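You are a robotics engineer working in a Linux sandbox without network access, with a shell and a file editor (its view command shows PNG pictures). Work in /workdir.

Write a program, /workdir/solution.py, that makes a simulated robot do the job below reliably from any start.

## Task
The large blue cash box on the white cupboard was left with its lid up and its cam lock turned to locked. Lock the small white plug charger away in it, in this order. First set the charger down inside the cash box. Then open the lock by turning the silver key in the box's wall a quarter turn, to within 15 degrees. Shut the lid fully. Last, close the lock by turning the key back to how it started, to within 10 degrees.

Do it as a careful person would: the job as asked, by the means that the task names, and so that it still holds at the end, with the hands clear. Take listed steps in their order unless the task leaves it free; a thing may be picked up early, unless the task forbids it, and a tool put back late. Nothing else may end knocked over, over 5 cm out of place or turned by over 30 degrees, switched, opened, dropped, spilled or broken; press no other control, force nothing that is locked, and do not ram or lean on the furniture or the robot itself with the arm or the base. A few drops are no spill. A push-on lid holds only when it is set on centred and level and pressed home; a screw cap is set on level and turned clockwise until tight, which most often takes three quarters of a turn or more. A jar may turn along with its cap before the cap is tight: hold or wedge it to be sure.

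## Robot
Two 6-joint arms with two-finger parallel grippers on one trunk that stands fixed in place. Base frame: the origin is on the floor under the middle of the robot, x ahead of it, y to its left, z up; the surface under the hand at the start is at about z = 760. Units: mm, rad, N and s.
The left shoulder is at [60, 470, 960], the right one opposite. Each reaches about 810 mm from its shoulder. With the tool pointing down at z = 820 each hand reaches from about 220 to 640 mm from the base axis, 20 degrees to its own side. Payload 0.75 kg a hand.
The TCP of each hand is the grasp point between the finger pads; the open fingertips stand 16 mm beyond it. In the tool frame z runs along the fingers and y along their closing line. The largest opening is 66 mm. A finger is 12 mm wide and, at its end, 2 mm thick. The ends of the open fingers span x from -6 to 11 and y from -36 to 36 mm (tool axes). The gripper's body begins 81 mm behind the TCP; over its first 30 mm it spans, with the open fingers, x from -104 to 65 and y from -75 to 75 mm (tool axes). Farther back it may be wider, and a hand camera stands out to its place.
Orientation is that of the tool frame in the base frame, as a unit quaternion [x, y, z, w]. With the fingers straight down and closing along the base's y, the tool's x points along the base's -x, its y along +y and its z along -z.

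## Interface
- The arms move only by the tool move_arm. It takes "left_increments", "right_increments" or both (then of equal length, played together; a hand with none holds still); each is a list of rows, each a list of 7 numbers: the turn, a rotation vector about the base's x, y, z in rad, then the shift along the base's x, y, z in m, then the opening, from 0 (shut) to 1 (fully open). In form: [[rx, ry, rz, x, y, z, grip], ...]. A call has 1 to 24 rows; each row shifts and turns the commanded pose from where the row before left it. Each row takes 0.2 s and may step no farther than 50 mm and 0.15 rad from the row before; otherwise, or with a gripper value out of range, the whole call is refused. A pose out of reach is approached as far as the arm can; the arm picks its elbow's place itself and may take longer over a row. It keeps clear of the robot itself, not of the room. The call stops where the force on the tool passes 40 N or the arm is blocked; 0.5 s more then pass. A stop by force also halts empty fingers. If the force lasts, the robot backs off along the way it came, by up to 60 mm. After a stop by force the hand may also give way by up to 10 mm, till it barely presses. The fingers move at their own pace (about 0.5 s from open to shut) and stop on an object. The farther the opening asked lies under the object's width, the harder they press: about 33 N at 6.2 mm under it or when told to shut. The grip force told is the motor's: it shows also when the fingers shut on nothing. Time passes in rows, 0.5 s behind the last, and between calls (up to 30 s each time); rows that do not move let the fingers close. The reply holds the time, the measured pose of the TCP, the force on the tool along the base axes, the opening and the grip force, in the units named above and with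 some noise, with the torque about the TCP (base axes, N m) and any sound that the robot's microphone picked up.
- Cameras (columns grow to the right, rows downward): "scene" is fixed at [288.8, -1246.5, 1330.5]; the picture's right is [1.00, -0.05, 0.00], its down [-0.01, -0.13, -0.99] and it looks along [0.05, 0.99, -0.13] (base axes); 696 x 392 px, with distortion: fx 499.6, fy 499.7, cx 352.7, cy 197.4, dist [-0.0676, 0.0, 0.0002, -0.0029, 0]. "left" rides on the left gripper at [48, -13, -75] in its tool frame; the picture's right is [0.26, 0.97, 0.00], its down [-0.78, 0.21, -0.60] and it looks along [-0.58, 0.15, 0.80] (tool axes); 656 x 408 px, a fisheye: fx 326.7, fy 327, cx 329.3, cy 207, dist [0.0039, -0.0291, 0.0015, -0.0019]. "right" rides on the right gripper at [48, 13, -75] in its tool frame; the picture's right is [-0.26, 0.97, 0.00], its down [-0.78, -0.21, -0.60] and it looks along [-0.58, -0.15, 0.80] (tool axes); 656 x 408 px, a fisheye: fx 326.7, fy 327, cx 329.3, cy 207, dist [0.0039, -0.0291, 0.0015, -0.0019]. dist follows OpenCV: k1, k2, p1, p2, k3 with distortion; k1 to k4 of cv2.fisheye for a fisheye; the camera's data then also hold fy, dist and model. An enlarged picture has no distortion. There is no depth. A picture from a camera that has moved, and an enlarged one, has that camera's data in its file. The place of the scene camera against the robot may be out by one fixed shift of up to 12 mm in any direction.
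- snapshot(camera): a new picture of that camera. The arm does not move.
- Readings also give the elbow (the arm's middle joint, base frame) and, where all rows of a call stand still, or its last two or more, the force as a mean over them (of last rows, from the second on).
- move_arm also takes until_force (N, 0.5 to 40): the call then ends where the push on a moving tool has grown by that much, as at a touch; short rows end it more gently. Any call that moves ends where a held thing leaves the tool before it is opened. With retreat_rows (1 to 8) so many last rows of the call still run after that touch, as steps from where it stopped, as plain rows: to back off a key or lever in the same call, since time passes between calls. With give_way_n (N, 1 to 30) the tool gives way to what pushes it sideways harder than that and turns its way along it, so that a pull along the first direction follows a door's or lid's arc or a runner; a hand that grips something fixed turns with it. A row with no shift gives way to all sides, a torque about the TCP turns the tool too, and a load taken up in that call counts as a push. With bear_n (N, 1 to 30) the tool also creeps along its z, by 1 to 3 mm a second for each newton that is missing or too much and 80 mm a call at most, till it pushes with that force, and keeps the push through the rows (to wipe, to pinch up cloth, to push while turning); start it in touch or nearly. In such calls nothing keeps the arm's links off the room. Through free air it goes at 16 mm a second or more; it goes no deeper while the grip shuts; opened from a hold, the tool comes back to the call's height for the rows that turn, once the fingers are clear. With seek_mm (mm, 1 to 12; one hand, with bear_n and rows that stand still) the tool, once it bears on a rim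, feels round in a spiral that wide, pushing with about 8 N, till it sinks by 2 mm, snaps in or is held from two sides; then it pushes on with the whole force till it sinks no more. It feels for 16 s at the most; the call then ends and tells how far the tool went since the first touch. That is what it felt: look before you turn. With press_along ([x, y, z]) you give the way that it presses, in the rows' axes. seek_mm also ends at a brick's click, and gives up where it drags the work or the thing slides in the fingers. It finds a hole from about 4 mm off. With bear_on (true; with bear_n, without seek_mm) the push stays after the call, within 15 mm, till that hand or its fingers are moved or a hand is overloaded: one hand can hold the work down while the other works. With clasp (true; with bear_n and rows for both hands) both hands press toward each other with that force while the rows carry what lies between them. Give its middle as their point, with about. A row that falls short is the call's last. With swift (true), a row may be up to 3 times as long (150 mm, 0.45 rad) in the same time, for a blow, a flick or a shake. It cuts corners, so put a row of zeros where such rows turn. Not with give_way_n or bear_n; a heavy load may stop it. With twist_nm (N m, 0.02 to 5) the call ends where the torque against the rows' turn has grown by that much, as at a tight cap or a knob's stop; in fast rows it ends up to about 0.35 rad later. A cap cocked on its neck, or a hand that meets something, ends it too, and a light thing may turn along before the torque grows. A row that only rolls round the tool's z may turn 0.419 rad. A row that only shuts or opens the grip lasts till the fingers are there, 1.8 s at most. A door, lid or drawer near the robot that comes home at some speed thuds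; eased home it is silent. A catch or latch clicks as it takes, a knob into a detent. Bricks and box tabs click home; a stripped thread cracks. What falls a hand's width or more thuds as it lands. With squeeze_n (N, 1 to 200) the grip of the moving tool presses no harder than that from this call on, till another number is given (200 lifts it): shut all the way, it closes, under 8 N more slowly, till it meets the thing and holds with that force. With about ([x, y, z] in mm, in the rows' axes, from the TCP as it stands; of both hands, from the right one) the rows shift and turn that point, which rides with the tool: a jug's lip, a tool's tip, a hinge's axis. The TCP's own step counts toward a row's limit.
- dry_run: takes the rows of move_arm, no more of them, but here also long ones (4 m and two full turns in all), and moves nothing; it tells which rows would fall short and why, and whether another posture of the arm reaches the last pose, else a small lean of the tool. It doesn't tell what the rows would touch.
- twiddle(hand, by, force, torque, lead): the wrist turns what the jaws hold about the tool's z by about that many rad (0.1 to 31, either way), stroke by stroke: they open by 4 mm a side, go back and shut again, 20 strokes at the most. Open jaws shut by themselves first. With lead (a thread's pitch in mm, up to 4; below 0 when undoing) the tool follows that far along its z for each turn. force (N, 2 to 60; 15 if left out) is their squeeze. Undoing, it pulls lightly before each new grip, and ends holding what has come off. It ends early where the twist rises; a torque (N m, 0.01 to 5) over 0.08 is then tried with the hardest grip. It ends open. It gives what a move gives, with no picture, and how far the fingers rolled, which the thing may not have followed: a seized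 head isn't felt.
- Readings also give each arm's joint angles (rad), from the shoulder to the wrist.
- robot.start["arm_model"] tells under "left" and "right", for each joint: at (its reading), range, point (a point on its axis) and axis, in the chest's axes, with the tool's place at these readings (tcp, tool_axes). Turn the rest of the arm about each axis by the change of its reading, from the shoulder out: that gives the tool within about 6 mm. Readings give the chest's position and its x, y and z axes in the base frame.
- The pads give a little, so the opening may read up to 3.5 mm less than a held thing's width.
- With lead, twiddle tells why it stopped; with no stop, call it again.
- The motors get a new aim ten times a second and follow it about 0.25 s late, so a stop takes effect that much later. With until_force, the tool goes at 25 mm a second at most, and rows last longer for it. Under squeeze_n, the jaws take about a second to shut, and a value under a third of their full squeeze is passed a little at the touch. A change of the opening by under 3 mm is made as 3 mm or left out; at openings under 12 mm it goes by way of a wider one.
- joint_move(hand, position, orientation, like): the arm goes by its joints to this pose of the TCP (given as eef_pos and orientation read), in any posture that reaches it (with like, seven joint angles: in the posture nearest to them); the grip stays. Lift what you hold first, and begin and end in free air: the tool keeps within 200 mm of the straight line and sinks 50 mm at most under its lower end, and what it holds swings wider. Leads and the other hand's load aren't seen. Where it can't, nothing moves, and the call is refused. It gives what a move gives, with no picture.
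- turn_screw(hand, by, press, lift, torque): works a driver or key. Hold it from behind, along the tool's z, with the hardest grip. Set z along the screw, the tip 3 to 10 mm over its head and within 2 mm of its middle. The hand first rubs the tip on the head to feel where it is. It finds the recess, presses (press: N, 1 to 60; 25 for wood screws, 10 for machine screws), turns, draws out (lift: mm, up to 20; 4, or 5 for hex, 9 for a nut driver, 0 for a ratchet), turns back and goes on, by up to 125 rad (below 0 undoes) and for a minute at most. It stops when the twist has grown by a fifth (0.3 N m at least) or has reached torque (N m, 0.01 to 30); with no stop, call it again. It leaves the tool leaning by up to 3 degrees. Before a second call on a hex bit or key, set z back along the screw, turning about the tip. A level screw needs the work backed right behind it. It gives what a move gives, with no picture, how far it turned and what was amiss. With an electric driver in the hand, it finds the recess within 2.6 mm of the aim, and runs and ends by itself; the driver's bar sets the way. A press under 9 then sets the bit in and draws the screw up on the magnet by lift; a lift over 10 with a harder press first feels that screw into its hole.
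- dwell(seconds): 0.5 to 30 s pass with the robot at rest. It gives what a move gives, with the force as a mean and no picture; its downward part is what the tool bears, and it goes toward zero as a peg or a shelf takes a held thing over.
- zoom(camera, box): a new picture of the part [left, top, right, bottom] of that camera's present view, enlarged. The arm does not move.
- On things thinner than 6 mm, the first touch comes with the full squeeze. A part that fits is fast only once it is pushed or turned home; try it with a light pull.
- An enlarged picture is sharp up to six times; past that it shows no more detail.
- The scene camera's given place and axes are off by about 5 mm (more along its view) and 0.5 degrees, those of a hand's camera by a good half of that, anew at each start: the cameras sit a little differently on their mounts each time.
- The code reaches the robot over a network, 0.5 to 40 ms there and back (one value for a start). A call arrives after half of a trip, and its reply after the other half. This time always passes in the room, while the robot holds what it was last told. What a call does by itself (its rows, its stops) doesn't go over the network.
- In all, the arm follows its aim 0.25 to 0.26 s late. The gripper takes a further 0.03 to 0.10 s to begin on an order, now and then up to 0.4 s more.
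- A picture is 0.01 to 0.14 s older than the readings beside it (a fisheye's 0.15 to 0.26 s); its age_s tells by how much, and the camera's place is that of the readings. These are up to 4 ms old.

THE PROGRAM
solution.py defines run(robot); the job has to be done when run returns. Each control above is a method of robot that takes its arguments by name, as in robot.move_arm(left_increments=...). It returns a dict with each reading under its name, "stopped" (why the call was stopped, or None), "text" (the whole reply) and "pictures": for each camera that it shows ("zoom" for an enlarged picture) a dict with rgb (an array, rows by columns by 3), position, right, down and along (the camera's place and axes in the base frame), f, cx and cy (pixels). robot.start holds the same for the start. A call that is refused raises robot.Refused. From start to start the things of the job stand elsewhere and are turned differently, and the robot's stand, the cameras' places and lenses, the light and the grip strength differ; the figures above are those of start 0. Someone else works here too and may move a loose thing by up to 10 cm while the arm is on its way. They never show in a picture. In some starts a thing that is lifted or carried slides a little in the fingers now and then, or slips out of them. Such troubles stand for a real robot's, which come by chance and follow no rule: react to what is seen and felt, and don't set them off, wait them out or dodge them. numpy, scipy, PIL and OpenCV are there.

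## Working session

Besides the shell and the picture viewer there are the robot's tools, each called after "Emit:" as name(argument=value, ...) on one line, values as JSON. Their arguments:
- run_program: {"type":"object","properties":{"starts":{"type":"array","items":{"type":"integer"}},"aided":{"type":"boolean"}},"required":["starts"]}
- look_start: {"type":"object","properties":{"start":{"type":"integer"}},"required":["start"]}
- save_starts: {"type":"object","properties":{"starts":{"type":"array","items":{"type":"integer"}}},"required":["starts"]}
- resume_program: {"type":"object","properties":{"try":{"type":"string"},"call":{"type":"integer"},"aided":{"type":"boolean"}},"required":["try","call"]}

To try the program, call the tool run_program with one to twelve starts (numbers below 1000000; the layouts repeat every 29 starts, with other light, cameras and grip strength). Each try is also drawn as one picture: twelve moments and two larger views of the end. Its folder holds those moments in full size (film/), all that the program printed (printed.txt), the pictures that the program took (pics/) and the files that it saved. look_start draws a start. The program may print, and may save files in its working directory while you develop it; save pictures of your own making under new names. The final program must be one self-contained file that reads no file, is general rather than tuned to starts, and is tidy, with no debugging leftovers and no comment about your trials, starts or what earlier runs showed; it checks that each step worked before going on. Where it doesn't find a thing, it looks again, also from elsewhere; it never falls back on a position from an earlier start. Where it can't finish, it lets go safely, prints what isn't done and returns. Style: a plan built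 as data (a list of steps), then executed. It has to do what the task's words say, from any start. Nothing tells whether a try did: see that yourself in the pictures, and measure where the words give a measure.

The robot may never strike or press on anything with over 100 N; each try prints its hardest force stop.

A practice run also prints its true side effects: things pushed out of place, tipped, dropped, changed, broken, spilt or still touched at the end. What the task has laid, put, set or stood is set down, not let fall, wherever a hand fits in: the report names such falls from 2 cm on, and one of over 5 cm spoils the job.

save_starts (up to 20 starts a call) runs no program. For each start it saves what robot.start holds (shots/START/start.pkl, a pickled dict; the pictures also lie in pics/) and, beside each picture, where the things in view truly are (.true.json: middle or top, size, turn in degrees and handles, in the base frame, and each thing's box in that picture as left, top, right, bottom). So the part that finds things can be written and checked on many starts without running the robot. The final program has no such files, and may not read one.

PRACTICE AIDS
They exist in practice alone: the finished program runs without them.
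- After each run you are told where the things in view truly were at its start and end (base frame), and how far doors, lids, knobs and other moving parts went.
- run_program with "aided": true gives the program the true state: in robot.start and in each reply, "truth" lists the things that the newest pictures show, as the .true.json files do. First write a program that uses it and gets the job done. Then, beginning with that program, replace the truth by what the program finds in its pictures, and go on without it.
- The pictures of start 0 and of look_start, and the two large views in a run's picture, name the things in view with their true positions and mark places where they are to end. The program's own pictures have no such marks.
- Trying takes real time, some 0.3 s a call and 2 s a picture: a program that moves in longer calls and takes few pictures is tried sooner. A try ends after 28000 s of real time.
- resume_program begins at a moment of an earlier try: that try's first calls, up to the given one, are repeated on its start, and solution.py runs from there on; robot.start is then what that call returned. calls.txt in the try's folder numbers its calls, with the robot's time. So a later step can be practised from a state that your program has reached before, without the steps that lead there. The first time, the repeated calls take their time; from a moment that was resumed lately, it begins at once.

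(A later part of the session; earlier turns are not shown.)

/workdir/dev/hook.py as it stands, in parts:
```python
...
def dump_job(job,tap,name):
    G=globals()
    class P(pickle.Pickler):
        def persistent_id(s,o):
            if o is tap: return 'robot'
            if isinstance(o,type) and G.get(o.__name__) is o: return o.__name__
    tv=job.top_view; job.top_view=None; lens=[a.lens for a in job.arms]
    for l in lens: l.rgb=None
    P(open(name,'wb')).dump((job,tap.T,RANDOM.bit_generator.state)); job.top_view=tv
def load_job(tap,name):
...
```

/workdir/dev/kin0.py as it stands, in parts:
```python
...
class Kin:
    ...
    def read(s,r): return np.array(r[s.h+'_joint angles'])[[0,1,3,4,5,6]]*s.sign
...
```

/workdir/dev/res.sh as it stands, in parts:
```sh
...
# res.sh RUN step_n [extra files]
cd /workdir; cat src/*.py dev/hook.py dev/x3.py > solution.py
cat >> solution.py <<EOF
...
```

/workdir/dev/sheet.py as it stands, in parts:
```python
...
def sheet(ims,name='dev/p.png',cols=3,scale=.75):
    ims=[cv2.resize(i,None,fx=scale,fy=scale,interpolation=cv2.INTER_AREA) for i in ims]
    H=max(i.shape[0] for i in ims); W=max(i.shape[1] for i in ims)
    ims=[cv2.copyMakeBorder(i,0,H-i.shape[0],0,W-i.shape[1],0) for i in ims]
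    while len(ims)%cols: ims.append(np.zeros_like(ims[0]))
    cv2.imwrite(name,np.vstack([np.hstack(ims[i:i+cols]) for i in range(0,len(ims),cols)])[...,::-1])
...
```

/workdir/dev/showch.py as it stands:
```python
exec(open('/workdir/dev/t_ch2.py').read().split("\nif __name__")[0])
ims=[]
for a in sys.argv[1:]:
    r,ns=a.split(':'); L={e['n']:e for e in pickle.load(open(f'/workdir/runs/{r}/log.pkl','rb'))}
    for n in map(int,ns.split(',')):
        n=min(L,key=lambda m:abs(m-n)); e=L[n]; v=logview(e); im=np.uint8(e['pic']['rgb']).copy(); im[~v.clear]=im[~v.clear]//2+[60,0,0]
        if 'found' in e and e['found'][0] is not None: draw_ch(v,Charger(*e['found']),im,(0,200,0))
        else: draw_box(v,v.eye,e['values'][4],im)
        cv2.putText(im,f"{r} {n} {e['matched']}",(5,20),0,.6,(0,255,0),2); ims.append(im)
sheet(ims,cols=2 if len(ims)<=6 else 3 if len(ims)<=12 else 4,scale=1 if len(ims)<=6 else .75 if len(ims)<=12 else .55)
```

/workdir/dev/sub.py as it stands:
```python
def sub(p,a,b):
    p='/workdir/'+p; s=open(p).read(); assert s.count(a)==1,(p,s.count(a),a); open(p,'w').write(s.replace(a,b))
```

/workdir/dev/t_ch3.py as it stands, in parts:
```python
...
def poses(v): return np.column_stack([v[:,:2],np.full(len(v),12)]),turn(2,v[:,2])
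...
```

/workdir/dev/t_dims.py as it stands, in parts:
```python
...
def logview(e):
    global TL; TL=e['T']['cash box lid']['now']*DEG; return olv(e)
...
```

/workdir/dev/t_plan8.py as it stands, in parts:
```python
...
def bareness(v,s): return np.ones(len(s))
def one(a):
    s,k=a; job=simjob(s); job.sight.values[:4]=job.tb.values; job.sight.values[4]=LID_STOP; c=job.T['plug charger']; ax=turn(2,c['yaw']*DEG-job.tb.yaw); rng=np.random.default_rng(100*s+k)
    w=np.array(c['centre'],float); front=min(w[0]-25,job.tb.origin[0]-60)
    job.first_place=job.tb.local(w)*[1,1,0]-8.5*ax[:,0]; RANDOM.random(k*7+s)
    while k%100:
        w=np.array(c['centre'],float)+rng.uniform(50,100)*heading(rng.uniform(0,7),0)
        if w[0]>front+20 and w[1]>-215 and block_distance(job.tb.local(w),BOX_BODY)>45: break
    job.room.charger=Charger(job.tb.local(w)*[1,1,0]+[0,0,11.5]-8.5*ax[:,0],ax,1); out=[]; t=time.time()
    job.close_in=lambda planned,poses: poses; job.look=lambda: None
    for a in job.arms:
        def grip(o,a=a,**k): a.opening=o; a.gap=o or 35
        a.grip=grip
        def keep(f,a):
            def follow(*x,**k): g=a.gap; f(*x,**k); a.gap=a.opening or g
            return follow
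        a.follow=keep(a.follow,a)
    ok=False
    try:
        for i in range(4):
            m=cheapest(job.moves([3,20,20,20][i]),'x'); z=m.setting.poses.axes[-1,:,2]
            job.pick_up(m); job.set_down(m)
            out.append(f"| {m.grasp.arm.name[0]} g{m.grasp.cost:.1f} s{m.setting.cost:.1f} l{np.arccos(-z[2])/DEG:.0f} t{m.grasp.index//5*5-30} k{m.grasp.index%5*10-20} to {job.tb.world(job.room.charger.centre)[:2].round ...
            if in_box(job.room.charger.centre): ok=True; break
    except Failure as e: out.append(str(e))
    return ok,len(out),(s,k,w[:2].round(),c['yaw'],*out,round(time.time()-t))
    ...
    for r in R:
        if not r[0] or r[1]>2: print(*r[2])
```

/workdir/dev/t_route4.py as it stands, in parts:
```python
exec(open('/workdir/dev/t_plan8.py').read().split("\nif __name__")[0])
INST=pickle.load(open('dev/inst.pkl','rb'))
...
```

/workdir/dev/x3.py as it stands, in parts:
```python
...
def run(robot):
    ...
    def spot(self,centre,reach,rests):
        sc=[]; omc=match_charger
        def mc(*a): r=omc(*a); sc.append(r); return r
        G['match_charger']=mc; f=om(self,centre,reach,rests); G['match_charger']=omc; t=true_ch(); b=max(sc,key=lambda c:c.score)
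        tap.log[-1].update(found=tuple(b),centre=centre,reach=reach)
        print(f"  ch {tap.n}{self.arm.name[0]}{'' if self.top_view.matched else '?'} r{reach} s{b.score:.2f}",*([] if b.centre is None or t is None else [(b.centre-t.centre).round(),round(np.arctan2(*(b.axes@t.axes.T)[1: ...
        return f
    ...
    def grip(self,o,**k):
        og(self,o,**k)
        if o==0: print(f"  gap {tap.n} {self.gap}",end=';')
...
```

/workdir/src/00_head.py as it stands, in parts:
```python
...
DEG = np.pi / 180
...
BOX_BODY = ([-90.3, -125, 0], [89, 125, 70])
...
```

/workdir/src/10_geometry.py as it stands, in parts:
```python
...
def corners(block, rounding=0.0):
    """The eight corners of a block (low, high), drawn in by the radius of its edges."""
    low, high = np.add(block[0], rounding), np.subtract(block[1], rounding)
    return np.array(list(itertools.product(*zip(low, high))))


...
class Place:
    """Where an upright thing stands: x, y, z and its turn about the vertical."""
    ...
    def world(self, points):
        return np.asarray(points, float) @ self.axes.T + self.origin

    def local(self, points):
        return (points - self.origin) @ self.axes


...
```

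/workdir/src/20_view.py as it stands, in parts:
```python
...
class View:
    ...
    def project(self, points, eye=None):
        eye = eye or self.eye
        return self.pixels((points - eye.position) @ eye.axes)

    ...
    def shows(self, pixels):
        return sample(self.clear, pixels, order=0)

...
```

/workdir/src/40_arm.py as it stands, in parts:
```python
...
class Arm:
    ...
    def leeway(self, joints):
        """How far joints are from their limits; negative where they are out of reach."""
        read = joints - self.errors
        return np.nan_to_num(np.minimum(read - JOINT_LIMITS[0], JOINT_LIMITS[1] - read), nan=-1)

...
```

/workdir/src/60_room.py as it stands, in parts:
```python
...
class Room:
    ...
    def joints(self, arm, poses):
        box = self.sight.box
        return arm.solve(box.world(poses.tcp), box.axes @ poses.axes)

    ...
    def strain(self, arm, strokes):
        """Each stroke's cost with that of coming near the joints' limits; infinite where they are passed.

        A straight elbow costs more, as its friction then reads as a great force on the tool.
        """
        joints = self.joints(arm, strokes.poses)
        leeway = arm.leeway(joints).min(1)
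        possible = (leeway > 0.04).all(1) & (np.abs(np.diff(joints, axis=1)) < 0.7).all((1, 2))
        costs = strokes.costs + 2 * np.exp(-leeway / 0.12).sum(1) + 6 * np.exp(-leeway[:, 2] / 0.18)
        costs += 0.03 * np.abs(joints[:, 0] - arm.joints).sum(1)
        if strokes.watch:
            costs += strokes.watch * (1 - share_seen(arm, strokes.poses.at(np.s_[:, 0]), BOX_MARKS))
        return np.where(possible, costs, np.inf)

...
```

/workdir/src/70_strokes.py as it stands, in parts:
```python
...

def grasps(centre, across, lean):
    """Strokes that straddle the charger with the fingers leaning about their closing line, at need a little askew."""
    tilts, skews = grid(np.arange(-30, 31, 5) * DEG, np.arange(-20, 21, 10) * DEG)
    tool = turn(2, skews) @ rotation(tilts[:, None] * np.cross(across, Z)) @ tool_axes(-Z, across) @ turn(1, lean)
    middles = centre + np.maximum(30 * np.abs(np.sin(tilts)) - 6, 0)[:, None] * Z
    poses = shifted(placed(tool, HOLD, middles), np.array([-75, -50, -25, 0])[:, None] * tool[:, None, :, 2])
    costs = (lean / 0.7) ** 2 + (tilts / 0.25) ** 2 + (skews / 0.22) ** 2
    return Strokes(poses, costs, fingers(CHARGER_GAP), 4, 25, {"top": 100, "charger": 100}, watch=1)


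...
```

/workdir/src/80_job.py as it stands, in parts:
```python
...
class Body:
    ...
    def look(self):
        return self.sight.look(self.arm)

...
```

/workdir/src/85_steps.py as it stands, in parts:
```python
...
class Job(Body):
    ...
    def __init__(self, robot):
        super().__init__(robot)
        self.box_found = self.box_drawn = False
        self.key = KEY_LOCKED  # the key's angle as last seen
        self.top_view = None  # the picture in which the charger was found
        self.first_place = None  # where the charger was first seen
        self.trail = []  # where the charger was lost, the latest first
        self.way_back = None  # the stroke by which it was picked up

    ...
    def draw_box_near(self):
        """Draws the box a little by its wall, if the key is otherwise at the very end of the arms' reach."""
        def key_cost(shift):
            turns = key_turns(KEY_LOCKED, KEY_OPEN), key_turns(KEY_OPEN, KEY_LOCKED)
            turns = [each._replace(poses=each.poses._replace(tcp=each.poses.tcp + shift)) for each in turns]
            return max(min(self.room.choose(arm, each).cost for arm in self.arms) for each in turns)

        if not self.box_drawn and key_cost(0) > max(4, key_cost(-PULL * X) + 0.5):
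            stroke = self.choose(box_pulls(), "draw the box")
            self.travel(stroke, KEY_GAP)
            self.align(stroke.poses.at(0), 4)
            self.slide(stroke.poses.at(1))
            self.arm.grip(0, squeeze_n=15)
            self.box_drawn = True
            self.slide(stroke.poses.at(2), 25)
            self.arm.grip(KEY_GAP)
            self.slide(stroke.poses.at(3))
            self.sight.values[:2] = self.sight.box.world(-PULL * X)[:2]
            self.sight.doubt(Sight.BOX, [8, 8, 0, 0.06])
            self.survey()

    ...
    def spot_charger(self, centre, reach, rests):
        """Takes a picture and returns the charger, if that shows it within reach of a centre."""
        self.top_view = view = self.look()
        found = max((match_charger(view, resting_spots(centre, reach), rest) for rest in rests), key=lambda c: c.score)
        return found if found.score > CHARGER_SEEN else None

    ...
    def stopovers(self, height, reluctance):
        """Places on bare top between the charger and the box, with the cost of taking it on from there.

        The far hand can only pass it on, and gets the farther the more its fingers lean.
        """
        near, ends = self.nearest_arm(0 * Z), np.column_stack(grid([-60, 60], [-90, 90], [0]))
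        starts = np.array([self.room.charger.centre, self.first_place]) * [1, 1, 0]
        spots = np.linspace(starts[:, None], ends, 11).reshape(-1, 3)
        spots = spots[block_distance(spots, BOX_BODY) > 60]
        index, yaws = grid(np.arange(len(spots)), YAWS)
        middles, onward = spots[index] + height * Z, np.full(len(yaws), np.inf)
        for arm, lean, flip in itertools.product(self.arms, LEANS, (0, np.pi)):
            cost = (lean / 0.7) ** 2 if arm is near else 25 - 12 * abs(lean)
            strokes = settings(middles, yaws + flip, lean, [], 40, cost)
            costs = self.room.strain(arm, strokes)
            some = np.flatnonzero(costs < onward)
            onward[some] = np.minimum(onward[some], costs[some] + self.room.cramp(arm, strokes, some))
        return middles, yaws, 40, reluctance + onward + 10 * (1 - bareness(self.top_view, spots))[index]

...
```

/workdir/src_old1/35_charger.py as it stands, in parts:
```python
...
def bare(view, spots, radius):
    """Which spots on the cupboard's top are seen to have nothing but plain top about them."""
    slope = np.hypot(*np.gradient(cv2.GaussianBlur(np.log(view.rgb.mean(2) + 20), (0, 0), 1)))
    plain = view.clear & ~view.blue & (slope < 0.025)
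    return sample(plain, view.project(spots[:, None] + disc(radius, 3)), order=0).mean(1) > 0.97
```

Emit:
run_program(starts=[10,19,13,9,23,25,28,6], aided=true)

```text
start 10: the program ran to its end; ended at 223 s after 104 calls; force stops 0; side effects: none; picture: runs/025_start10/film.png
truly, at the start (base frame, mm): plug charger middle [496.0, -147.0, 907.0], turned -82.0 degrees; cash box top [515.0, 195.0, 898.0], turned -167.0 degrees; cash box key middle [490.0, 299.0, 948.0], turned to 0.0 degrees (shut 0.0, open 90.0); cash box lid middle [533.0, 120.0, 1060.0], turned to 85.0 degrees (shut 0.0, open 105.0); cash box middle [513.0, 204.0, 930.0], turned -167.0 degrees
truly, at the end (base frame, mm): cash box key middle [492.0, 300.0, 948.0], turned to 0.0 degrees (shut 0.0, open 90.0); cash box lid middle [514.0, 206.0, 969.0], turned to -0.0 degrees (shut 0.0, open 105.0); cash box middle [514.0, 205.0, 930.0], turned -167.0 degrees
truly, parts that move: cash box key turns from 0 (shut) to 90 (open) degrees: 0 at the start, 0 to 90 on the way, 0 at the end; cash box lid turns from 0 (shut) to 105 (open) degrees: 85 at the start, -0 to 105 on the way, -0 at the end; ink pad lid turns from 0 (shut) to 115 (open) degrees: 110 at the start, 110 to 110 on the way, 110 at the end; postal scale tare button slides from 0 (shut) to 2 (open) mm: -0 at the start, -0 to -0 on the way, -0 at the end; packing cupboard door turns from 0 (shut) to 108 (open) degrees: 0 at the start, 0 to 0 on the way, 0 at the end
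  ch 19l r200 s0.17 [-4. 86. -0.] 26;  ch 23r r200 s0.38 [ 1. -2. -0.] 2;  ch 25r r100 s0.61 [ 2. -3. -0.] 2;
 move r 0.7+7.8 lean 24 tilt 0 skew 0;  tr 27 s0.52 d5;  tr 29 s0.53 d1;  gap 31 35.0;
 move l 2.9+1.6 lean 48 tilt 0 skew 0;  tr 43? s0.48 d6;  tr 45? s0.39 d2;  gap 47 35.0;  tr 57 s0.58 d5;  gap 67 2.1;open_lock True n 72 t 154 key 90 lid 105.0 [true box [514. 204.] -77.5 lid 105.0 key 90.0]
  gap 96 7.8;close_lock True n 101 t 215 key 2 lid -0.1 [true box [514. 204.] -77.2 lid -0.0 key 0.0]
The charger is locked away.
unmatched [(35, 'stow_ch'), (43, 'stow_ch'), (45, 'stow_ch')]

start 19: the program ran to its end; ended at 210 s after 97 calls; force stops 0; side effects: none; picture: runs/025_start19/film.png
truly, at the start (base frame, mm): plug charger middle [518.0, -124.0, 907.0], turned -36.0 degrees; cash box key middle [412.0, 248.0, 948.0], turned to -0.0 degrees (shut 0.0, open 90.0); cash box lid middle [594.0, 219.0, 1060.0], turned to 85.0 degrees (shut 0.0, open 105.0); cash box middle [509.0, 232.0, 930.0], turned -99.0 degrees
truly, at the end (base frame, mm): cash box key middle [413.0, 253.0, 948.0], turned to 0.0 degrees (shut 0.0, open 90.0); cash box lid middle [508.0, 235.0, 969.0], turned to -0.0 degrees (shut 0.0, open 105.0); cash box middle [509.0, 235.0, 930.0], turned -101.0 degrees
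truly, parts that move: cash box key turns from 0 (shut) to 90 (open) degrees: -0 at the start, -0 to 90 on the way, 0 at the end; cash box lid turns from 0 (shut) to 105 (open) degrees: 85 at the start, -0 to 105 on the way, -0 at the end; ink pad lid turns from 0 (shut) to 115 (open) degrees: 110 at the start, 110 to 110 on the way, 110 at the end; packing cupboard door turns from 0 (shut) to 108 (open) degrees: 0 at the start, 0 to 0 on the way, 0 at the end
  ch 20l r200 s0.30 [-0. -6. -0.] -1;  ch 24r r200 s0.45 [-0. -4. -0.] 5;  ch 26r r100 s0.55 [-0. -5. -0.] 5;
 move l 5.8+1.6 lean 48 tilt -15 skew 0;  tr 30? s0.43 d3;  tr 32? s0.39 d4;  gap 34 38.2;  tr 44 s0.74 d4;  gap 57 2.1;open_lock True n 62 t 130 key 89 lid 104.7 [true box [512. 235.] -10.8 lid 105.0 key 90.0]
  gap 89 6.2;close_lock True n 94 t 200 key 0 lid -0.1 [true box [511. 235.] -10.8 lid -0.0 key 0.0]
The charger is locked away.
unmatched [(30, 'stow_ch'), (32, 'stow_ch')]

start 13: the program ran to its end; ended at 319 s after 134 calls; force stops 1, the hardest at 40 N; side effects: none; picture: runs/025_start13/film.png
truly, at the start (base frame, mm): plug charger middle [553.0, -134.0, 907.0], turned -179.0 degrees; cash box top [545.0, 207.0, 898.0], turned -169.0 degrees; cash box key middle [526.0, 312.0, 948.0], turned to 0.0 degrees (shut 0.0, open 90.0); cash box lid middle [560.0, 131.0, 1060.0], turned to 85.0 degrees (shut 0.0, open 105.0); cash box middle [544.0, 216.0, 930.0], turned -169.0 degrees
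truly, at the end (base frame, mm): cash box top [546.0, 210.0, 898.0], turned -170.0 degrees; cash box key middle [528.0, 315.0, 948.0], turned to 0.0 degrees (shut 0.0, open 90.0); cash box lid middle [544.0, 220.0, 969.0], turned to -0.0 degrees (shut 0.0, open 105.0); cash box middle [544.0, 219.0, 930.0], turned -170.0 degrees
truly, parts that move: cash box key turns from 0 (shut) to 90 (open) degrees: 0 at the start, 0 to 90 on the way, 0 at the end; cash box lid turns from 0 (shut) to 105 (open) degrees: 85 at the start, -0 to 105 on the way, -0 at the end; ink pad lid turns from 0 (shut) to 115 (open) degrees: 110 at the start, 110 to 110 on the way, 110 at the end; postal scale tare button slides from 0 (shut) to 2 (open) mm: -0 at the start, -0 to -0 on the way, -0 at the end; packing cupboard door turns from 0 (shut) to 108 (open) degrees: 0 at the start, 0 to 0 on the way, 0 at the end
  ch 24l r200 s0.34 [ 3.  2. -0.] 8;  ch 27l? r100 s0.44 [-4.  3. -0.] 0;
 move r 1.9+15.7 lean 36 tilt 0 skew 0;  tr 33? s0.55 d9;  tr 35? s0.56 d1;  gap 37 34.8;  STOP call 41 stopped in row 5 (right hand): the force on the tool passed its limit at 40 N (the readings are from after the stop); the commanded pose is now the measured one
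set the charger down in the box: the right arm was stopped (stopped in row 5 (right hand): the force on the tool passed its limit at 40 N (the readings are from after the stop); the commanded pose is now the measured one)
  ch 53r r200 s0.45 [ 3.  1. -0.] -5;  ch 56r r100 s0.45 [ 4.  2. -0.] -2;
 move r 1.8+8.6 lean 36 tilt -5 skew 0;  tr 58 s0.58 d3;  tr 60? s0.61 d1;  gap 62 36.0;
 move l 3.3+1.6 lean 48 tilt -5 skew 0;  tr 74 s0.42 d10;  tr 76? s0.42 d2;  gap 78 36.0;  tr 88 s0.64 d7;  gap 97 2.1;open_lock True n 102 t 250 key 90 lid 105.1 [true box [544. 218.] -80.1 lid 105.0 key 90.0]
  gap 126 8.1;close_lock True n 131 t 311 key 1 lid 0.1 [true box [544. 218.] -80.1 lid -0.0 key 0.0]
The charger is locked away.
unmatched [(6, 'find_bo'), (27, 'stow_ch'), (33, 'stow_ch'), (35, 'stow_ch'), (40, 'stow_ch'), (60, 'stow_ch'), (76, 'stow_ch')]

start 9: the program ran to its end; ended at 248 s after 114 calls; force stops 0; side effects: none; picture: runs/025_start9/film.png
truly, at the start (base frame, mm): plug charger middle [511.0, -166.0, 907.0], turned 12.0 degrees; cash box key middle [571.0, 295.0, 948.0], turned to 0.0 degrees (shut 0.0, open 90.0); cash box lid middle [644.0, 126.0, 1060.0], turned to 85.0 degrees (shut 0.0, open 105.0)
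truly, at the end (base frame, mm): cash box key middle [571.0, 292.0, 948.0], turned to 0.0 degrees (shut 0.0, open 90.0); cash box lid middle [610.0, 204.0, 969.0], turned to -0.0 degrees (shut 0.0, open 105.0)
truly, parts that move: cash box key turns from 0 (shut) to 90 (open) degrees: 0 at the start, 0 to 90 on the way, 0 at the end; cash box lid turns from 0 (shut) to 105 (open) degrees: 85 at the start, -0 to 105 on the way, -0 at the end; ink pad lid turns from 0 (shut) to 115 (open) degrees: 110 at the start, 110 to 110 on the way, 110 at the end; packing cupboard door turns from 0 (shut) to 108 (open) degrees: 0 at the start, 0 to 0 on the way, 0 at the end
  ch 23l r200 s0.18 [-67.  15.  -0.] -6;  ch 27r r200 s0.49 [ 2. -6. -0.] 1;  ch 29r r100 s0.44 [ 3. -7. -0.] 2;
 move r 1.9+8.4 lean 36 tilt 0 skew 0;  tr 32 s0.56 d3;  tr 34? s0.53 d2;  gap 36 34.9;
 move l 2.6+1.4 lean 24 tilt 10 skew 0;  tr 48? s0.53 d8;  tr 50? s0.50 d3;  gap 52 36.7;  tr 63 s0.72 d6;  gap 77 2.2;open_lock True n 82 t 176 key 90 lid 105.0 [true box [610. 205.] -66.8 lid 105.0 key 90.0]
  gap 106 7.9;close_lock True n 111 t 238 key 1 lid 0.0 [true box [610. 201.] -66.3 lid -0.0 key 0.0]
The charger is locked away.
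unmatched [(34, 'stow_ch'), (48, 'stow_ch'), (50, 'stow_ch')]

start 23: the program ran to its end; ended at 234 s after 110 calls; force stops 0; side effects: none; picture: runs/025_start23/film.png
truly, at the start (base frame, mm): plug charger middle [526.0, -168.0, 907.0], turned -156.0 degrees; cash box top [541.0, 192.0, 898.0], turned -124.0 degrees; cash box key middle [452.0, 252.0, 948.0], turned to 0.0 degrees (shut 0.0, open 90.0); cash box lid middle [604.0, 148.0, 1060.0], turned to 85.0 degrees (shut 0.0, open 105.0); cash box middle [533.0, 197.0, 930.0], turned -124.0 degrees
truly, at the end (base frame, mm): cash box key middle [452.0, 256.0, 948.0], turned to 0.0 degrees (shut 0.0, open 90.0); cash box lid middle [532.0, 200.0, 969.0], turned to -0.0 degrees (shut 0.0, open 105.0); cash box middle [533.0, 200.0, 930.0], turned -125.0 degrees
truly, parts that move: cash box key turns from 0 (shut) to 90 (open) degrees: 0 at the start, 0 to 90 on the way, 0 at the end; cash box lid turns from 0 (shut) to 105 (open) degrees: 85 at the start, -0 to 105 on the way, -0 at the end; ink pad lid turns from 0 (shut) to 115 (open) degrees: 110 at the start, 110 to 110 on the way, 110 at the end; postal scale tare button slides from 0 (shut) to 2 (open) mm: -0 at the start, -0 to -0 on the way, -0 at the end; packing cupboard door turns from 0 (shut) to 108 (open) degrees: 0 at the start, 0 to 0 on the way, 0 at the end
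  ch 21l r200 s0.28 [-314.   15.   -0.] -112;  ch 25r r200 s0.47 [ 6.  0. -0.] -2;  ch 27r r100 s0.44 [ 5. -4. -0.] -2;
 move r 1.9+6.6 lean 36 tilt 0 skew 0;  tr 29 s0.58 d1;  tr 31? s0.54 d3;  gap 33 34.8;
 move l 2.1+1.0 lean 24 tilt -5 skew 0;  tr 44 s0.57 d5;  tr 46 s0.49 d1;  gap 48 35.6;  tr 57 s0.67 d6;  gap 71 4.9;open_lock True n 76 t 152 key 89 lid 105.0 [true box [534. 198.] -35.1 lid 105.0 key 90.0]
  gap 102 8.1;close_lock True n 107 t 224 key 1 lid -0.1 [true box [534. 199.] -34.7 lid -0.0 key 0.0]
The charger is locked away.
unmatched [(31, 'stow_ch')]

start 25: the program ran to its end; ended at 361 s after 152 calls; force stops 0; side effects: none; picture: runs/025_start25/film.png
truly, at the start (base frame, mm): plug charger middle [418.0, -146.0, 907.0], turned 138.0 degrees; cash box top [504.0, 239.0, 898.0], turned -26.0 degrees; cash box key middle [457.0, 143.0, 948.0], turned to 0.0 degrees (shut 0.0, open 90.0); cash box lid middle [537.0, 308.0, 1060.0], turned to 85.0 degrees (shut 0.0, open 105.0); cash box middle [499.0, 231.0, 930.0], turned -26.0 degrees
truly, at the end (base frame, mm): cash box key middle [461.0, 142.0, 948.0], turned to 3.2 degrees (shut 0.0, open 90.0); cash box lid middle [502.0, 230.0, 969.0], turned to -0.0 degrees (shut 0.0, open 105.0); cash box middle [502.0, 230.0, 930.0], turned -25.0 degrees
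truly, parts that move: cash box key turns from 0 (shut) to 90 (open) degrees: 0 at the start, 0 to 90 on the way, 3.2 at the end; cash box lid turns from 0 (shut) to 105 (open) degrees: 85 at the start, -0 to 105 on the way, -0 at the end; ink pad lid turns from 0 (shut) to 115 (open) degrees: 110 at the start, 110 to 110 on the way, 110 at the end; postal scale tare button slides from 0 (shut) to 2 (open) mm: -0 at the start, -0 to -0 on the way, -0 at the end; packing cupboard door turns from 0 (shut) to 108 (open) degrees: 0 at the start, 0 to 0 on the way, 0 at the end
  ch 23l r200 s0.23 [ 26. 106.  -0.] 132;  ch 27r r200 s0.45 [-6. -6. -0.] -1;  ch 29r r100 s0.38 [-4. -7. -0.] -6;
 move l 3.5+2.0 lean 48 tilt -5 skew 0;  tr 33? s0.27 d4;set the charger down in the box: the charger is not where it was seen
  ch 39r r200 s0.51 [-6. -4. -0.] 0;  ch 41r r100 s0.35 [-4. -6. -0.] -4;
 move l 3.5+2.0 lean 48 tilt -5 skew 0;  tr 45? s0.29 d14;set the charger down in the box: the charger is not where it was seen
  ch 51r r200 s0.48 [-5. -3. -0.] -3;  ch 54r r100 s0.37 [-3. -6. -0.] -3;
 move l 3.5+2.0 lean 48 tilt -5 skew 0;  tr 59? s0.30 d16;  tr 61? s0.33 d12;  gap 63 36.7;  tr 74 s0.68 d6;  gap 90 3.6;open_lock True n 95 t 245 key 90 lid 104.4 [true box [500. 232.] 63.7 lid 105.0 key 90.0]
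  gap 118 6.5;close the lock: the check was not passed
  gap 145 2.9;close_lock True n 149 t 354 key 3 lid 0.2 [true box [502. 232.] 64.8 lid -0.0 key 3.2]
The charger is locked away.
unmatched [(33, 'stow_ch'), (45, 'stow_ch'), (59, 'stow_ch'), (61, 'stow_ch')]

start 28: the program ran to its end; ended at 230 s after 105 calls; force stops 0; side effects: none; picture: runs/025_start28/film.png
truly, at the start (base frame, mm): plug charger middle [557.0, -99.0, 907.0], turned -131.0 degrees; cash box top [607.0, 235.0, 898.0], turned -36.0 degrees; cash box key middle [544.0, 149.0, 948.0], turned to -0.0 degrees (shut 0.0, open 90.0); cash box lid middle [652.0, 298.0, 1060.0], turned to 85.0 degrees (shut 0.0, open 105.0)
truly, at the end (base frame, mm): cash box key middle [544.0, 149.0, 948.0], turned to 0.0 degrees (shut 0.0, open 90.0); cash box lid middle [601.0, 227.0, 969.0], turned to -0.0 degrees (shut 0.0, open 105.0)
truly, parts that move: cash box key turns from 0 (shut) to 90 (open) degrees: -0 at the start, -0 to 90 on the way, 0 at the end; cash box lid turns from 0 (shut) to 105 (open) degrees: 85 at the start, -0 to 105 on the way, -0 at the end; ink pad lid turns from 0 (shut) to 115 (open) degrees: 110 at the start, 110 to 110 on the way, 110 at the end; packing cupboard door turns from 0 (shut) to 108 (open) degrees: 0 at the start, 0 to 0 on the way, 0 at the end
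  ch 21l r200 s0.36 [-3. -4. -0.] 1;  ch 23l r100 s0.41 [-4. -5. -0.] -4;
 move r 2.4+9.0 lean 48 tilt 5 skew 0;  tr 27 s0.36 d8;  tr 29 s0.36 d9;  gap 31 35.9;
 move l 1.8+1.1 lean 24 tilt -10 skew 0;  tr 42 s0.56 d9;  tr 44 s0.50 d3;  gap 46 37.1;  tr 56 s0.62 d4;  gap 68 4.8;open_lock True n 73 t 160 key 90 lid 104.5 [true box [602. 228.] 54.0 lid 105.0 key 90.0]
  gap 97 6.5;close_lock True n 102 t 222 key 0 lid 0.1 [true box [602. 229.] 53.8 lid -0.0 key 0.0]
The charger is locked away.
unmatched []

start 6: the program ran to its end; ended at 213 s after 97 calls; force stops 0; side effects: none; picture: runs/025_start6/film.png
truly, at the start (base frame, mm): plug charger middle [461.0, 33.0, 907.0], turned -61.0 degrees; cash box top [498.0, 275.0, 898.0], turned -19.0 degrees; cash box key middle [463.0, 173.0, 948.0], turned to -0.0 degrees (shut 0.0, open 90.0); cash box lid middle [523.0, 347.0, 1060.0], turned to 85.0 degrees (shut 0.0, open 105.0); cash box middle [495.0, 266.0, 930.0], turned -19.0 degrees
truly, at the end (base frame, mm): cash box key middle [465.0, 175.0, 948.0], turned to 0.0 degrees (shut 0.0, open 90.0); cash box lid middle [496.0, 267.0, 969.0], turned to -0.0 degrees (shut 0.0, open 105.0); cash box middle [496.0, 268.0, 930.0], turned -18.0 degrees
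truly, parts that move: cash box key turns from 0 (shut) to 90 (open) degrees: -0 at the start, -0 to 90 on the way, 0 at the end; cash box lid turns from 0 (shut) to 105 (open) degrees: 85 at the start, -0 to 105 on the way, -0 at the end; packing cupboard door turns from 0 (shut) to 108 (open) degrees: 0 at the start, 0 to 0 on the way, 0 at the end
  ch 23l r200 s0.58 [-3. -1. -0.] 3;  ch 25l r100 s0.51 [-4. -1. -0.] 2;
 move l 1.3+0.8 lean 12 tilt 0 skew 0;  tr 27 s0.61 d1;  tr 29? s0.54 d1;  gap 31 34.9;  tr 41 s0.70 d4;  gap 59 2.2;open_lock True n 64 t 142 key 90 lid 104.4 [true box [495. 267.] 70.7 lid 105.0 key 90.0]
  gap 89 6.2;close_lock True n 94 t 202 key 0 lid -0.0 [true box [496. 269.] 71.6 lid -0.0 key 0.0]
The charger is locked away.
unmatched [(29, 'stow_ch')]
```

```bash
cd /workdir && export OMP_NUM_THREADS=1 OPENBLAS_NUM_THREADS=1 && python3 dev/showch.py 025_start25:33,45,59,61,116,123 025_start13:6,10,27,33,35,40; cat dev/trace.py
```

```text
exec(open('/workdir/dev/t_ch2.py').read().split("\nif __name__")[0])
np.set_printoptions(precision=1)
r=sys.argv[1]; lo,hi=map(int,sys.argv[2:4]) if len(sys.argv)>3 else (0,999)
for e in pickle.load(open(f'/workdir/runs/{r}/log.pkl','rb')):
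    if lo<=e['n']<=hi:
        tb=e['tb']; c=e['T'].get('plug charger'); j=e['values'][5:11] if e['hand']=='left' else e['values'][11:]
        print(e['n'],e['tag'][:8],e['hand'][0],'ok' if e['matched'] else 'NO','est',e['values'][:4]*[1,1,1,57.3],round(e['values'][4]/DEG,1),'true',None if tb is None else tb*[1,1,1,57.3],e['T']['cash box lid']['now'],'ch',c and (c['centre'],c['yaw']),'j',j*57.3,'gap',e['gap'])
```

View /workdir/dev/p.png

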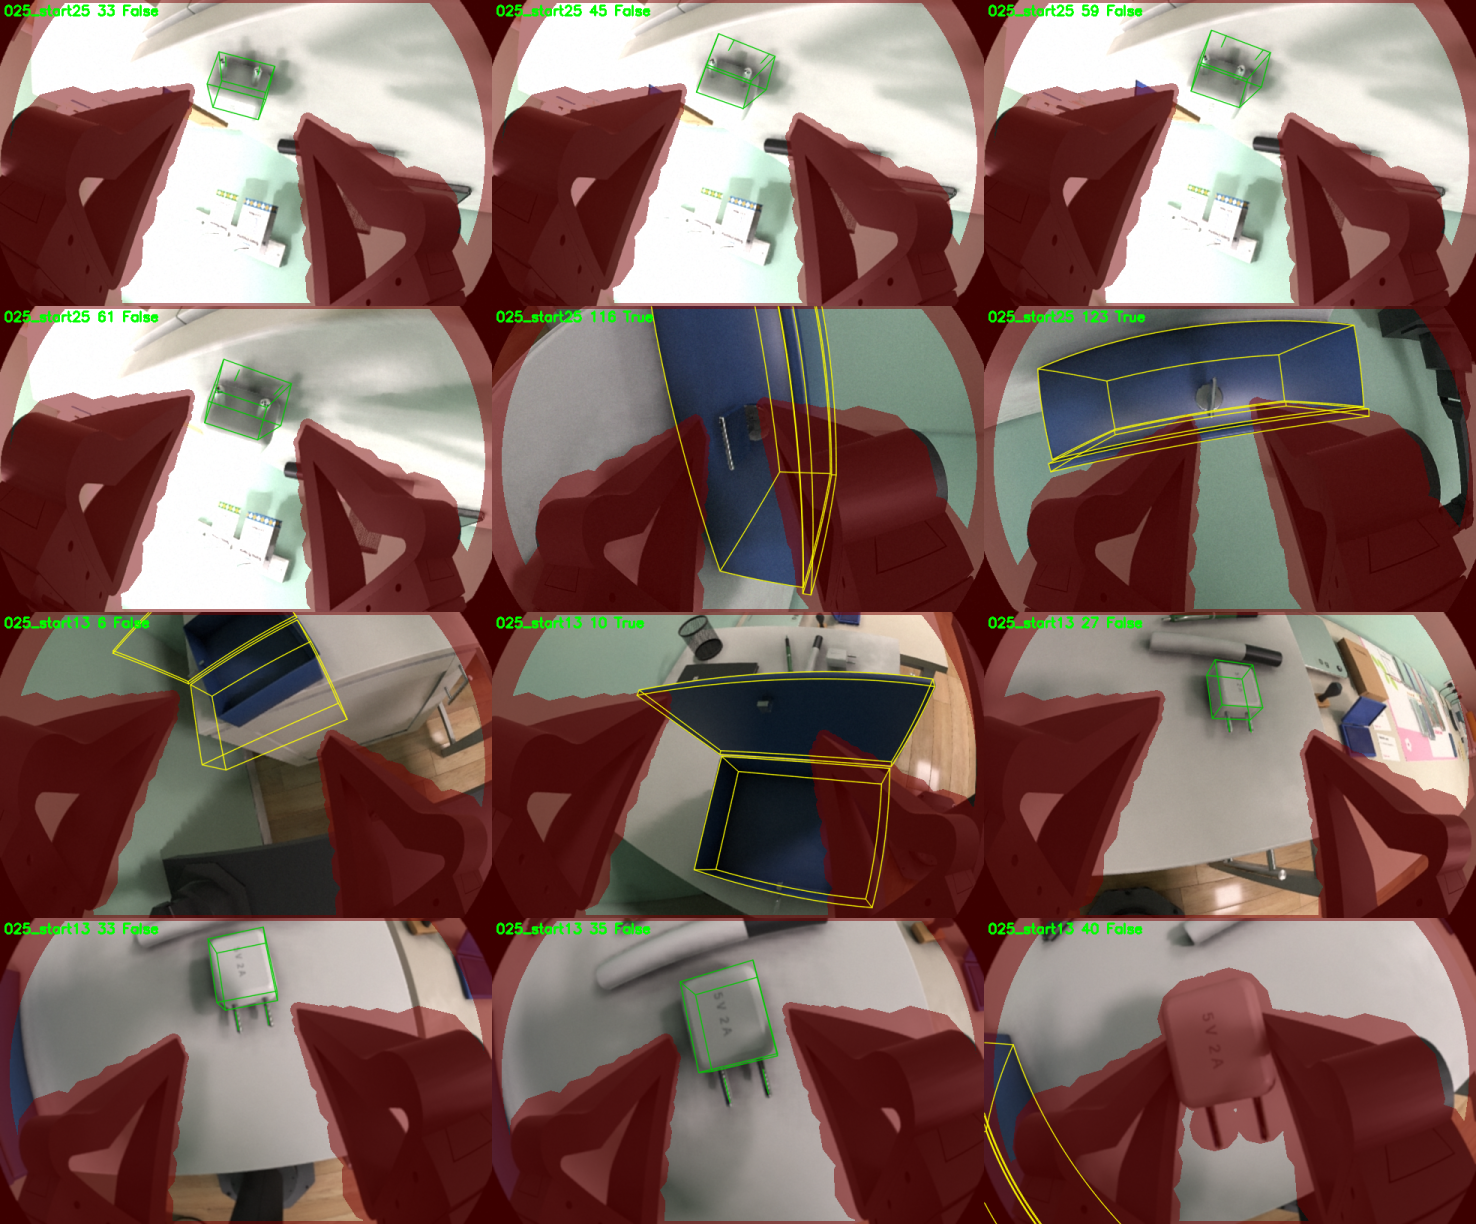

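```bash
cd /workdir && export OMP_NUM_THREADS=1 OPENBLAS_NUM_THREADS=1 && python3 - <<'E'
import pickle,numpy as np
np.set_printoptions(precision=2,suppress=True)
for e in pickle.load(open('runs/025_start25/log.pkl','rb')):
    if e['n']>108: print(e['n'],e['T']['cash box key']['now'],e['read'],e['gap'])
E
cat > solution.py <<'E'
def run(robot):
    print([l for l in robot.start['text'].split('\n') if l.startswith('right')])
E
```

```text
110 90.0 [ 0.83  0.62  1.44  1.74  0.41 -0.36] 27.7
112 90.0 [ 0.82  0.62  1.41  1.7   0.44 -0.32] 27.7
114 90.0 [ 0.84  0.7   1.3   1.69  0.42 -0.29] 27.7
116 90.0 [ 0.86  0.79  1.16  1.57  0.4  -0.15] 27.7
123 12.9 [ 0.83  0.63  1.39  1.74  0.44 -2.04] 28.1
128 12.9 [-1.46  0.08  1.66  1.16  1.6   2.22] 65.9
133 12.9 [ 0.91  0.6   1.29  0.64  0.31 -0.52] 28.1
135 12.9 [ 0.91  0.6   1.28  0.66  0.32 -0.55] 28.1
137 12.9 [ 0.91  0.59  1.27  0.63  0.33 -0.52] 28.1
139 12.9 [ 0.92  0.67  1.18  0.62  0.34 -0.5 ] 28.1
141 12.9 [ 0.92  0.68  1.15  0.58  0.36 -0.47] 28.1
143 12.9 [ 0.92  0.78  1.03  0.53  0.37 -0.4 ] 28.1
149 3.2 [ 0.9   0.6   1.25  0.65  0.35 -0.89] 28.3
```

Emit:
resume_program(try="025_start13", call=41)

```text
start 13: the program ran to its end; ended at 108 s after 0 calls; force stops 1, the hardest at 40 N; side effects: charger is still touched; picture: runs/026_start13/film.png
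truly, at the start (base frame, mm): plug charger middle [553.0, -134.0, 907.0], turned -179.0 degrees; cash box top [545.0, 207.0, 898.0], turned -169.0 degrees; cash box key middle [526.0, 312.0, 948.0], turned to 0.0 degrees (shut 0.0, open 90.0); cash box lid middle [560.0, 131.0, 1060.0], turned to 85.0 degrees (shut 0.0, open 105.0); cash box middle [544.0, 216.0, 930.0], turned -169.0 degrees
truly, at the end (base frame, mm): plug charger middle [522.0, -48.0, 941.0], turned 163.0 degrees; cash box top [545.0, 207.0, 898.0], turned -169.0 degrees; cash box key middle [526.0, 312.0, 948.0], turned to 0.0 degrees (shut 0.0, open 90.0); cash box lid middle [566.0, 100.0, 1056.0], turned to 105.0 degrees (shut 0.0, open 105.0); marker pen middle [613.0, -122.0, 904.0], turned -180.0 degrees; marker cap middle [613.0, -175.0, 904.0], turned -180.0 degrees; pen middle [672.0, -140.0, 900.0], turned -70.0 degrees; cash box middle [544.0, 216.0, 930.0], turned -169.0 degrees; order book middle [832.0, -15.0, 901.0], turned -87.0 degrees; pen pot middle [902.0, -150.0, 944.0], turned -90.0 degrees; rubber stamp middle [660.0, -400.0, 796.0], turned -82.0 degrees
truly, parts that move: cash box key turns from 0 (shut) to 90 (open) degrees: 0 at the start, 0 to 0 on the way, 0 at the end; cash box lid turns from 0 (shut) to 105 (open) degrees: 85 at the start, 85 to 105 on the way, 105 at the end; ink pad lid turns from 0 (shut) to 115 (open) degrees: 110 at the start, 110 to 110 on the way, 110 at the end
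['right_eef_pos: [520.9, -38.2, 947.0]', 'right_orientation: [0.937, -0.148, 0.316, 0.034]', 'right_ft_force: [-20.3, -27.8, -5.3]', 'right_ft_torque: [0.24, -0.3, 0.22]', 'right_finger_gap: 34.8', 'right_finger_force: 30.4', 'right_joint angles: [0.932, 0.944, 0.0, 0.565, -0.606, 1.398, -1.864]', 'right_elbow: [226.2, -247.0, 1087.9]', "right joints allow a turn about the tool's z of: [4.887, -1.047]"]
```

```bash
cd /workdir && export OMP_NUM_THREADS=1 OPENBLAS_NUM_THREADS=1 && python3 - <<'E'
exec(open('dev/sub.py').read())
sub('src/60_room.py','''        costs = strokes.costs + 2 * np.exp(-leeway / 0.12).sum(1) + 6 * np.exp(-leeway[:, 2] / 0.18)
''','''        costs = strokes.costs + 2 * np.exp(-leeway / 0.12).sum(1) + 40 * np.maximum(0.6 - leeway[:, 2], 0) ** 2
''')
sub('src/70_strokes.py','''def grasps(centre, across, lean):''','''def lean_cost(lean):
    """Upright fingers are best, and so is a camera that sees the charger from above."""
    return (lean / 0.7) ** 2 + 10 * (1 - np.cos(lean - 22 * DEG)) ** 2


def grasps(centre, across, lean):''')
sub('src/70_strokes.py','costs = (lean / 0.7) ** 2 + (tilts','costs = lean_cost(lean) + (tilts')
sub('src/85_steps.py','cost = (lean / 0.7) ** 2 if arm is near','cost = lean_cost(lean) if arm is near')
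sub('src/85_steps.py','self.top_view = None  # the picture in which the charger was found','self.top_views = []  # the pictures in which the charger was looked for')
sub('src/85_steps.py','        self.top_view = view = self.look()\n','        view = self.look()\n        self.top_views.append(view)\n')
sub('src/85_steps.py','''        return middles, yaws, 40, reluctance + onward + 10 * (1 - bareness(self.top_view, spots))[index]''','''        bare = np.max([bareness(view, spots) for view in self.top_views[-2:]], 0)
        return middles, yaws, 40, reluctance + onward + 10 * (1 - bare[index])''')
sub('src/85_steps.py','''        arm.grip(0, squeeze_n=15)
        if arm.gap > 18''','''        arm.grip(0, squeeze_n=25)
        if arm.gap > 18''')
sub('dev/x3.py','self.top_view.matched','self.top_views[-1].matched')
sub('dev/hook.py','tv=job.top_view; job.top_view=None;','tv=job.top_views; job.top_views=[];')
sub('dev/hook.py','job.top_view=tv','job.top_views=tv')
sub('dev/t_plan8.py','job.close_in=','job.top_views=[0]; job.close_in=')
sub('dev/t_plan8.py','l{np.arccos(-z[2])/DEG:.0f}','l{np.arcsin(m.setting.poses.axes[-1,2,0])/DEG:.0f} e{min(job.room.joints(m.grasp.arm,p.poses)[:,2].min() for p in (m.grasp,m.setting)):.2f}')
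sub('dev/t_plan8.py','if not r[0] or r[1]>2:','if not r[0] or r[1]>2 or len(R)<30:')
E
python3 dev/t_keycost.py 2 7 8 28; time python3 dev/t_plan8.py "[(s,0) for s in range(29)]"
```

```text
2 [523. 258.  75.] [0, 0] ['r 2.3 sw -4 dip 21', 'r 2.3 sw -4 dip 21', 'r 2.0 sw 2 dip 21', 'r 2.0 sw 2 dip 21']
7 [548. 274.  60.] [0, 0] ['l 2.3 sw -8 dip 21', 'l 2.3 sw -8 dip 21', 'l 2.6 sw -10 dip 21', 'r 2.4 sw 12 dip 21']
8 [625. 234.  72.] [0, 0] ['l 9.8 sw -40 dip 21', 'l 9.6 sw -40 dip 21', 'r 4.6 sw -12 dip 20', 'r 4.6 sw -12 dip 20']
28 [601. 229.  54.] [0, 0] ['l 2.9 sw -14 dip 21', 'l 2.9 sw -14 dip 21', 'r 2.8 sw 12 dip 21', 'r 2.4 sw 14 dip 21']
ok 28 29 hops [ 0 18 10] time 9
0 0 [504.  48.] -38.0 | l g6.3 s0.7 l-12 e0.68 t20 k-10 to [530. 229.] 1
1 0 [479.  23.] -74.0 | l g2.7 s0.8 l-12 e0.82 t10 k0 to [563. 258.] 1
2 0 [446. -79.] -64.0 | l g2.4 s1.9 l36 e1.03 t5 k0 to [582. 285.] 4
3 0 [ 508. -140.] -64.0 | l g13.1 s1.6 l-48 e0.67 t25 k-10 to [555. 124.] 3
4 0 [460.  -6.] 158.0 | l g2.3 s1.2 l24 e0.81 t-5 k0 to [560. 230.] 2
5 0 [ 432. -105.] 169.0 | l g3.9 s1.8 l36 e0.84 t15 k-10 to [492.  95.] 4
6 0 [461.  33.] -61.0 | l g1.5 s0.7 l12 e0.88 t0 k0 to [471. 275.] 4
7 0 [505. -40.] -114.0 | l g4.9 s1.2 l24 e0.79 t-25 k0 to [505. 299.] 3
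8 0 [ 555. -168.] -62.0 | r g2.6 s18.7 l-24 e0.83 t-10 k0 to [ 551. -160.] | r g1.3 s35.5 l-24 e0.93 t0 k0 to [ 551. -160.] | r g1.3 s35.5 l-24 e0.93 t0 k0 to [ 551. -160.] | r g1.3 s35.5 l-24 e0.93 t0 k0 to [ 551. -160.] 9
9 0 [ 511. -166.] 12.0 | r g1.9 s9.4 l36 e0.65 t0 k0 to [503. -12.] | l g2.6 s1.2 l24 e0.75 t10 k0 to [564. 184.] 5
10 0 [ 496. -147.] -82.0 | r g2.0 s8.6 l36 e0.70 t0 k0 to [478. -63.] | l g3.6 s1.8 l36 e0.80 t-5 k0 to [591. 200.] 8
11 0 [ 513. -110.] 67.0 | r g1.9 s9.1 l36 e0.89 t0 k0 to [486. -13.] | l g2.9 s2.0 l36 e0.80 t0 k0 to [564. 129.] 5
12 0 [480. -72.] -42.0 | l g2.4 s2.0 l36 e0.93 t0 k0 to [574. 195.] 4
13 0 [ 553. -134.] -179.0 | r g1.9 s14.8 l36 e0.69 t0 k0 to [524. -24.] | l g5.2 s1.9 l36 e0.76 t15 k10 to [622. 210.] 7
14 0 [482.  54.] -83.0 | l g2.2 s0.6 l12 e0.90 t-5 k0 to [537. 260.] 1
15 0 [506. -42.] 135.0 | l g3.1 s1.8 l36 e0.85 t5 k10 to [573. 162.] 3
16 0 [492. -81.] -150.0 | r g1.9 s7.5 l36 e0.76 t0 k0 to [489.  28.] | l g2.3 s1.2 l24 e0.79 t5 k0 to [545. 270.] 5
17 0 [ 488. -132.] 96.0 | r g2.0 s9.4 l36 e0.64 t0 k0 to [494. -25.] | l g2.2 s2.0 l36 e0.89 t0 k0 to [600. 130.] 6
18 0 [539.   8.] -73.0 | l g4.3 s0.9 l-24 e0.81 t15 k0 to [565. 244.] 2
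19 0 [ 518. -124.] -36.0 | r g2.1 s6.1 l36 e0.89 t-5 k0 to [466.  44.] | l g1.4 s0.6 l12 e0.81 t-5 k0 to [530. 229.] 6
20 0 [516. -37.] 122.0 | l g3.1 s2.5 l36 e0.77 t-5 k0 to [616. 157.] 3
21 0 [492. -69.] -20.0 | l g2.6 s2.0 l36 e0.85 t10 k0 to [595. 178.] 3
22 0 [495.  14.] 34.0 | l g3.3 s0.7 l12 e0.87 t20 k0 to [497. 270.] 4
23 0 [ 526. -168.] -156.0 | r g2.1 s6.6 l36 e0.78 t0 k0 to [484.  -5.] | l g2.1 s1.1 l24 e0.78 t5 k0 to [575. 258.] 5
24 0 [434. -13.] -104.0 | l g1.6 s0.6 l12 e0.85 t-10 k0 to [510. 205.] 2
25 0 [ 418. -146.] 138.0 | r g1.3 s5.3 l-12 e0.96 t0 k0 to [415. -41.] | l g1.5 s1.1 l24 e0.94 t0 k0 to [455. 254.] 8
26 0 [ 409. -102.] 118.0 | l g2.8 s1.9 l36 e0.90 t0 k-10 to [530. 105.] 3
27 0 [551. -56.] 138.0 | l g8.3 s1.6 l-48 e0.75 t5 k0 to [537. 163.] 2
28 0 [557. -99.] -131.0 | r g6.7 s12.6 l-48 e0.61 t5 k0 to [528.  70.] | l g2.5 s1.0 l-24 e0.89 t-10 k0 to [602. 229.] 4
real	1m1.907s
user	1m59.755s
sys	0m1.431s
```

```bash
cd /workdir && export OMP_NUM_THREADS=1 OPENBLAS_NUM_THREADS=1 && python3 - <<'E'
exec(open('dev/sub.py').read())
sub('src/70_strokes.py','(tilts / 0.25) ** 2 +','(tilts / 0.3) ** 2 + (tilts / 0.32) ** 4 +')
sub('src/85_steps.py','25 - 12 * abs(lean)','60 - 30 * abs(lean)')
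sub('src/60_room.py','40 * np.maximum(0.6 - leeway[:, 2], 0) ** 2','40 * np.maximum(0.55 - leeway[:, 2], 0) ** 2')
E
time python3 dev/t_plan8.py "[(s,0) for s in (0,3,5,7,8,13,17,22,27,28)]";  python3 dev/t_plan8.py "[(s,k) for s in range(29) for k in range(1,5)]"
```

```text
ok 9 10 hops [0 6 3] time 6
0 0 [504.  48.] -38.0 | l g6.4 s0.7 l-12 e0.68 t20 k-10 to [530. 229.] 1
3 0 [ 508. -140.] -64.0 | l g12.4 s1.6 l-48 e0.55 t15 k0 to [555. 124.] 3
5 0 [ 432. -105.] 169.0 | l g3.6 s1.8 l36 e0.73 t10 k-10 to [492.  95.] 4
7 0 [505. -40.] -114.0 | l g4.3 s2.0 l36 e0.75 t-15 k10 to [612. 284.] 3
8 0 [ 555. -168.] -62.0 | r g7.4 s13.7 l-48 e0.77 t-5 k-10 to [539. -14.] | l g5.3 s1.4 l-36 e0.71 t-10 k0 to [626. 234.] 5
13 0 [ 553. -134.] -179.0 | r g1.9 s13.4 l36 e0.69 t-5 k0 to [524. -24.] no clear way was found for the left arm 6
17 0 [ 488. -132.] 96.0 | r g2.0 s8.3 l36 e0.64 t0 k0 to [494. -25.] | l g2.2 s2.0 l36 e0.89 t0 k0 to [600. 130.] 6
22 0 [495.  14.] 34.0 | l g3.5 s0.7 l12 e0.74 t15 k-10 to [497. 270.] 4
27 0 [551. -56.] 138.0 | l g7.8 s1.6 l-48 e0.75 t5 k0 to [537. 163.] 2
28 0 [557. -99.] -131.0 | r g6.6 s10.6 l-48 e0.61 t5 k0 to [528.  70.] | l g2.0 s1.4 l24 e0.80 t10 k0 to [561. 259.] 4
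ok 114 116 hops [ 0 66 48] time 11
13 3 [601. -66.] -179.0 | r g2.2 s13.4 l36 e0.69 t-10 k0 to [524. -24.] no clear way was found for the left arm 6
18 1 [613.  43.] -73.0 no hand can x 0
real	0m20.958s
user	0m38.048s
sys	0m0.720s
```

```bash
cd /workdir && export OMP_NUM_THREADS=1 OPENBLAS_NUM_THREADS=1 && cat > dev/t_top.py <<'E'
exec(open('/workdir/dev/t_ch2.py').read().split("\nif __name__")[0])
ims=[]
for r in sys.argv[1:]:
    L=[e for e in pickle.load(open(f'/workdir/runs/{r}/log.pkl','rb')) if e.get('reach')==200 and e['matched']]; e=L[-1] if L[-1]['hand']=='right' else L[0]
    v=logview(e); b=Place(e['values'][:4]); x,y=np.meshgrid(np.arange(300,760.),np.arange(400,-300.,-1))
    p=v.project(b.local(np.stack([x,y,0*x+b.origin[2]],-1))); im=cv2.remap(np.uint8(e['pic']['rgb']),np.float32(p[...,0]),np.float32(p[...,1]),1); im[~v.shows(p)]//=3
    for xx in (325,375,425,475): im[::8,xx-300]=(255,0,0)
    cv2.polylines(im,[np.int32((b.world(corners(BOX_BODY))[[0,2,6,4],:2]-[300,400])*[1,-1])],True,(255,255,0)); cv2.putText(im,r,(5,25),0,.9,(0,255,0),2); ims.append(im)
sheet(ims,cols=4,scale=.7)
E
python3 dev/t_top.py 025_start6 025_start25 021_start22 021_start3 021_start8 025_start13 025_start28 025_start9
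```

```text
(no output)
```

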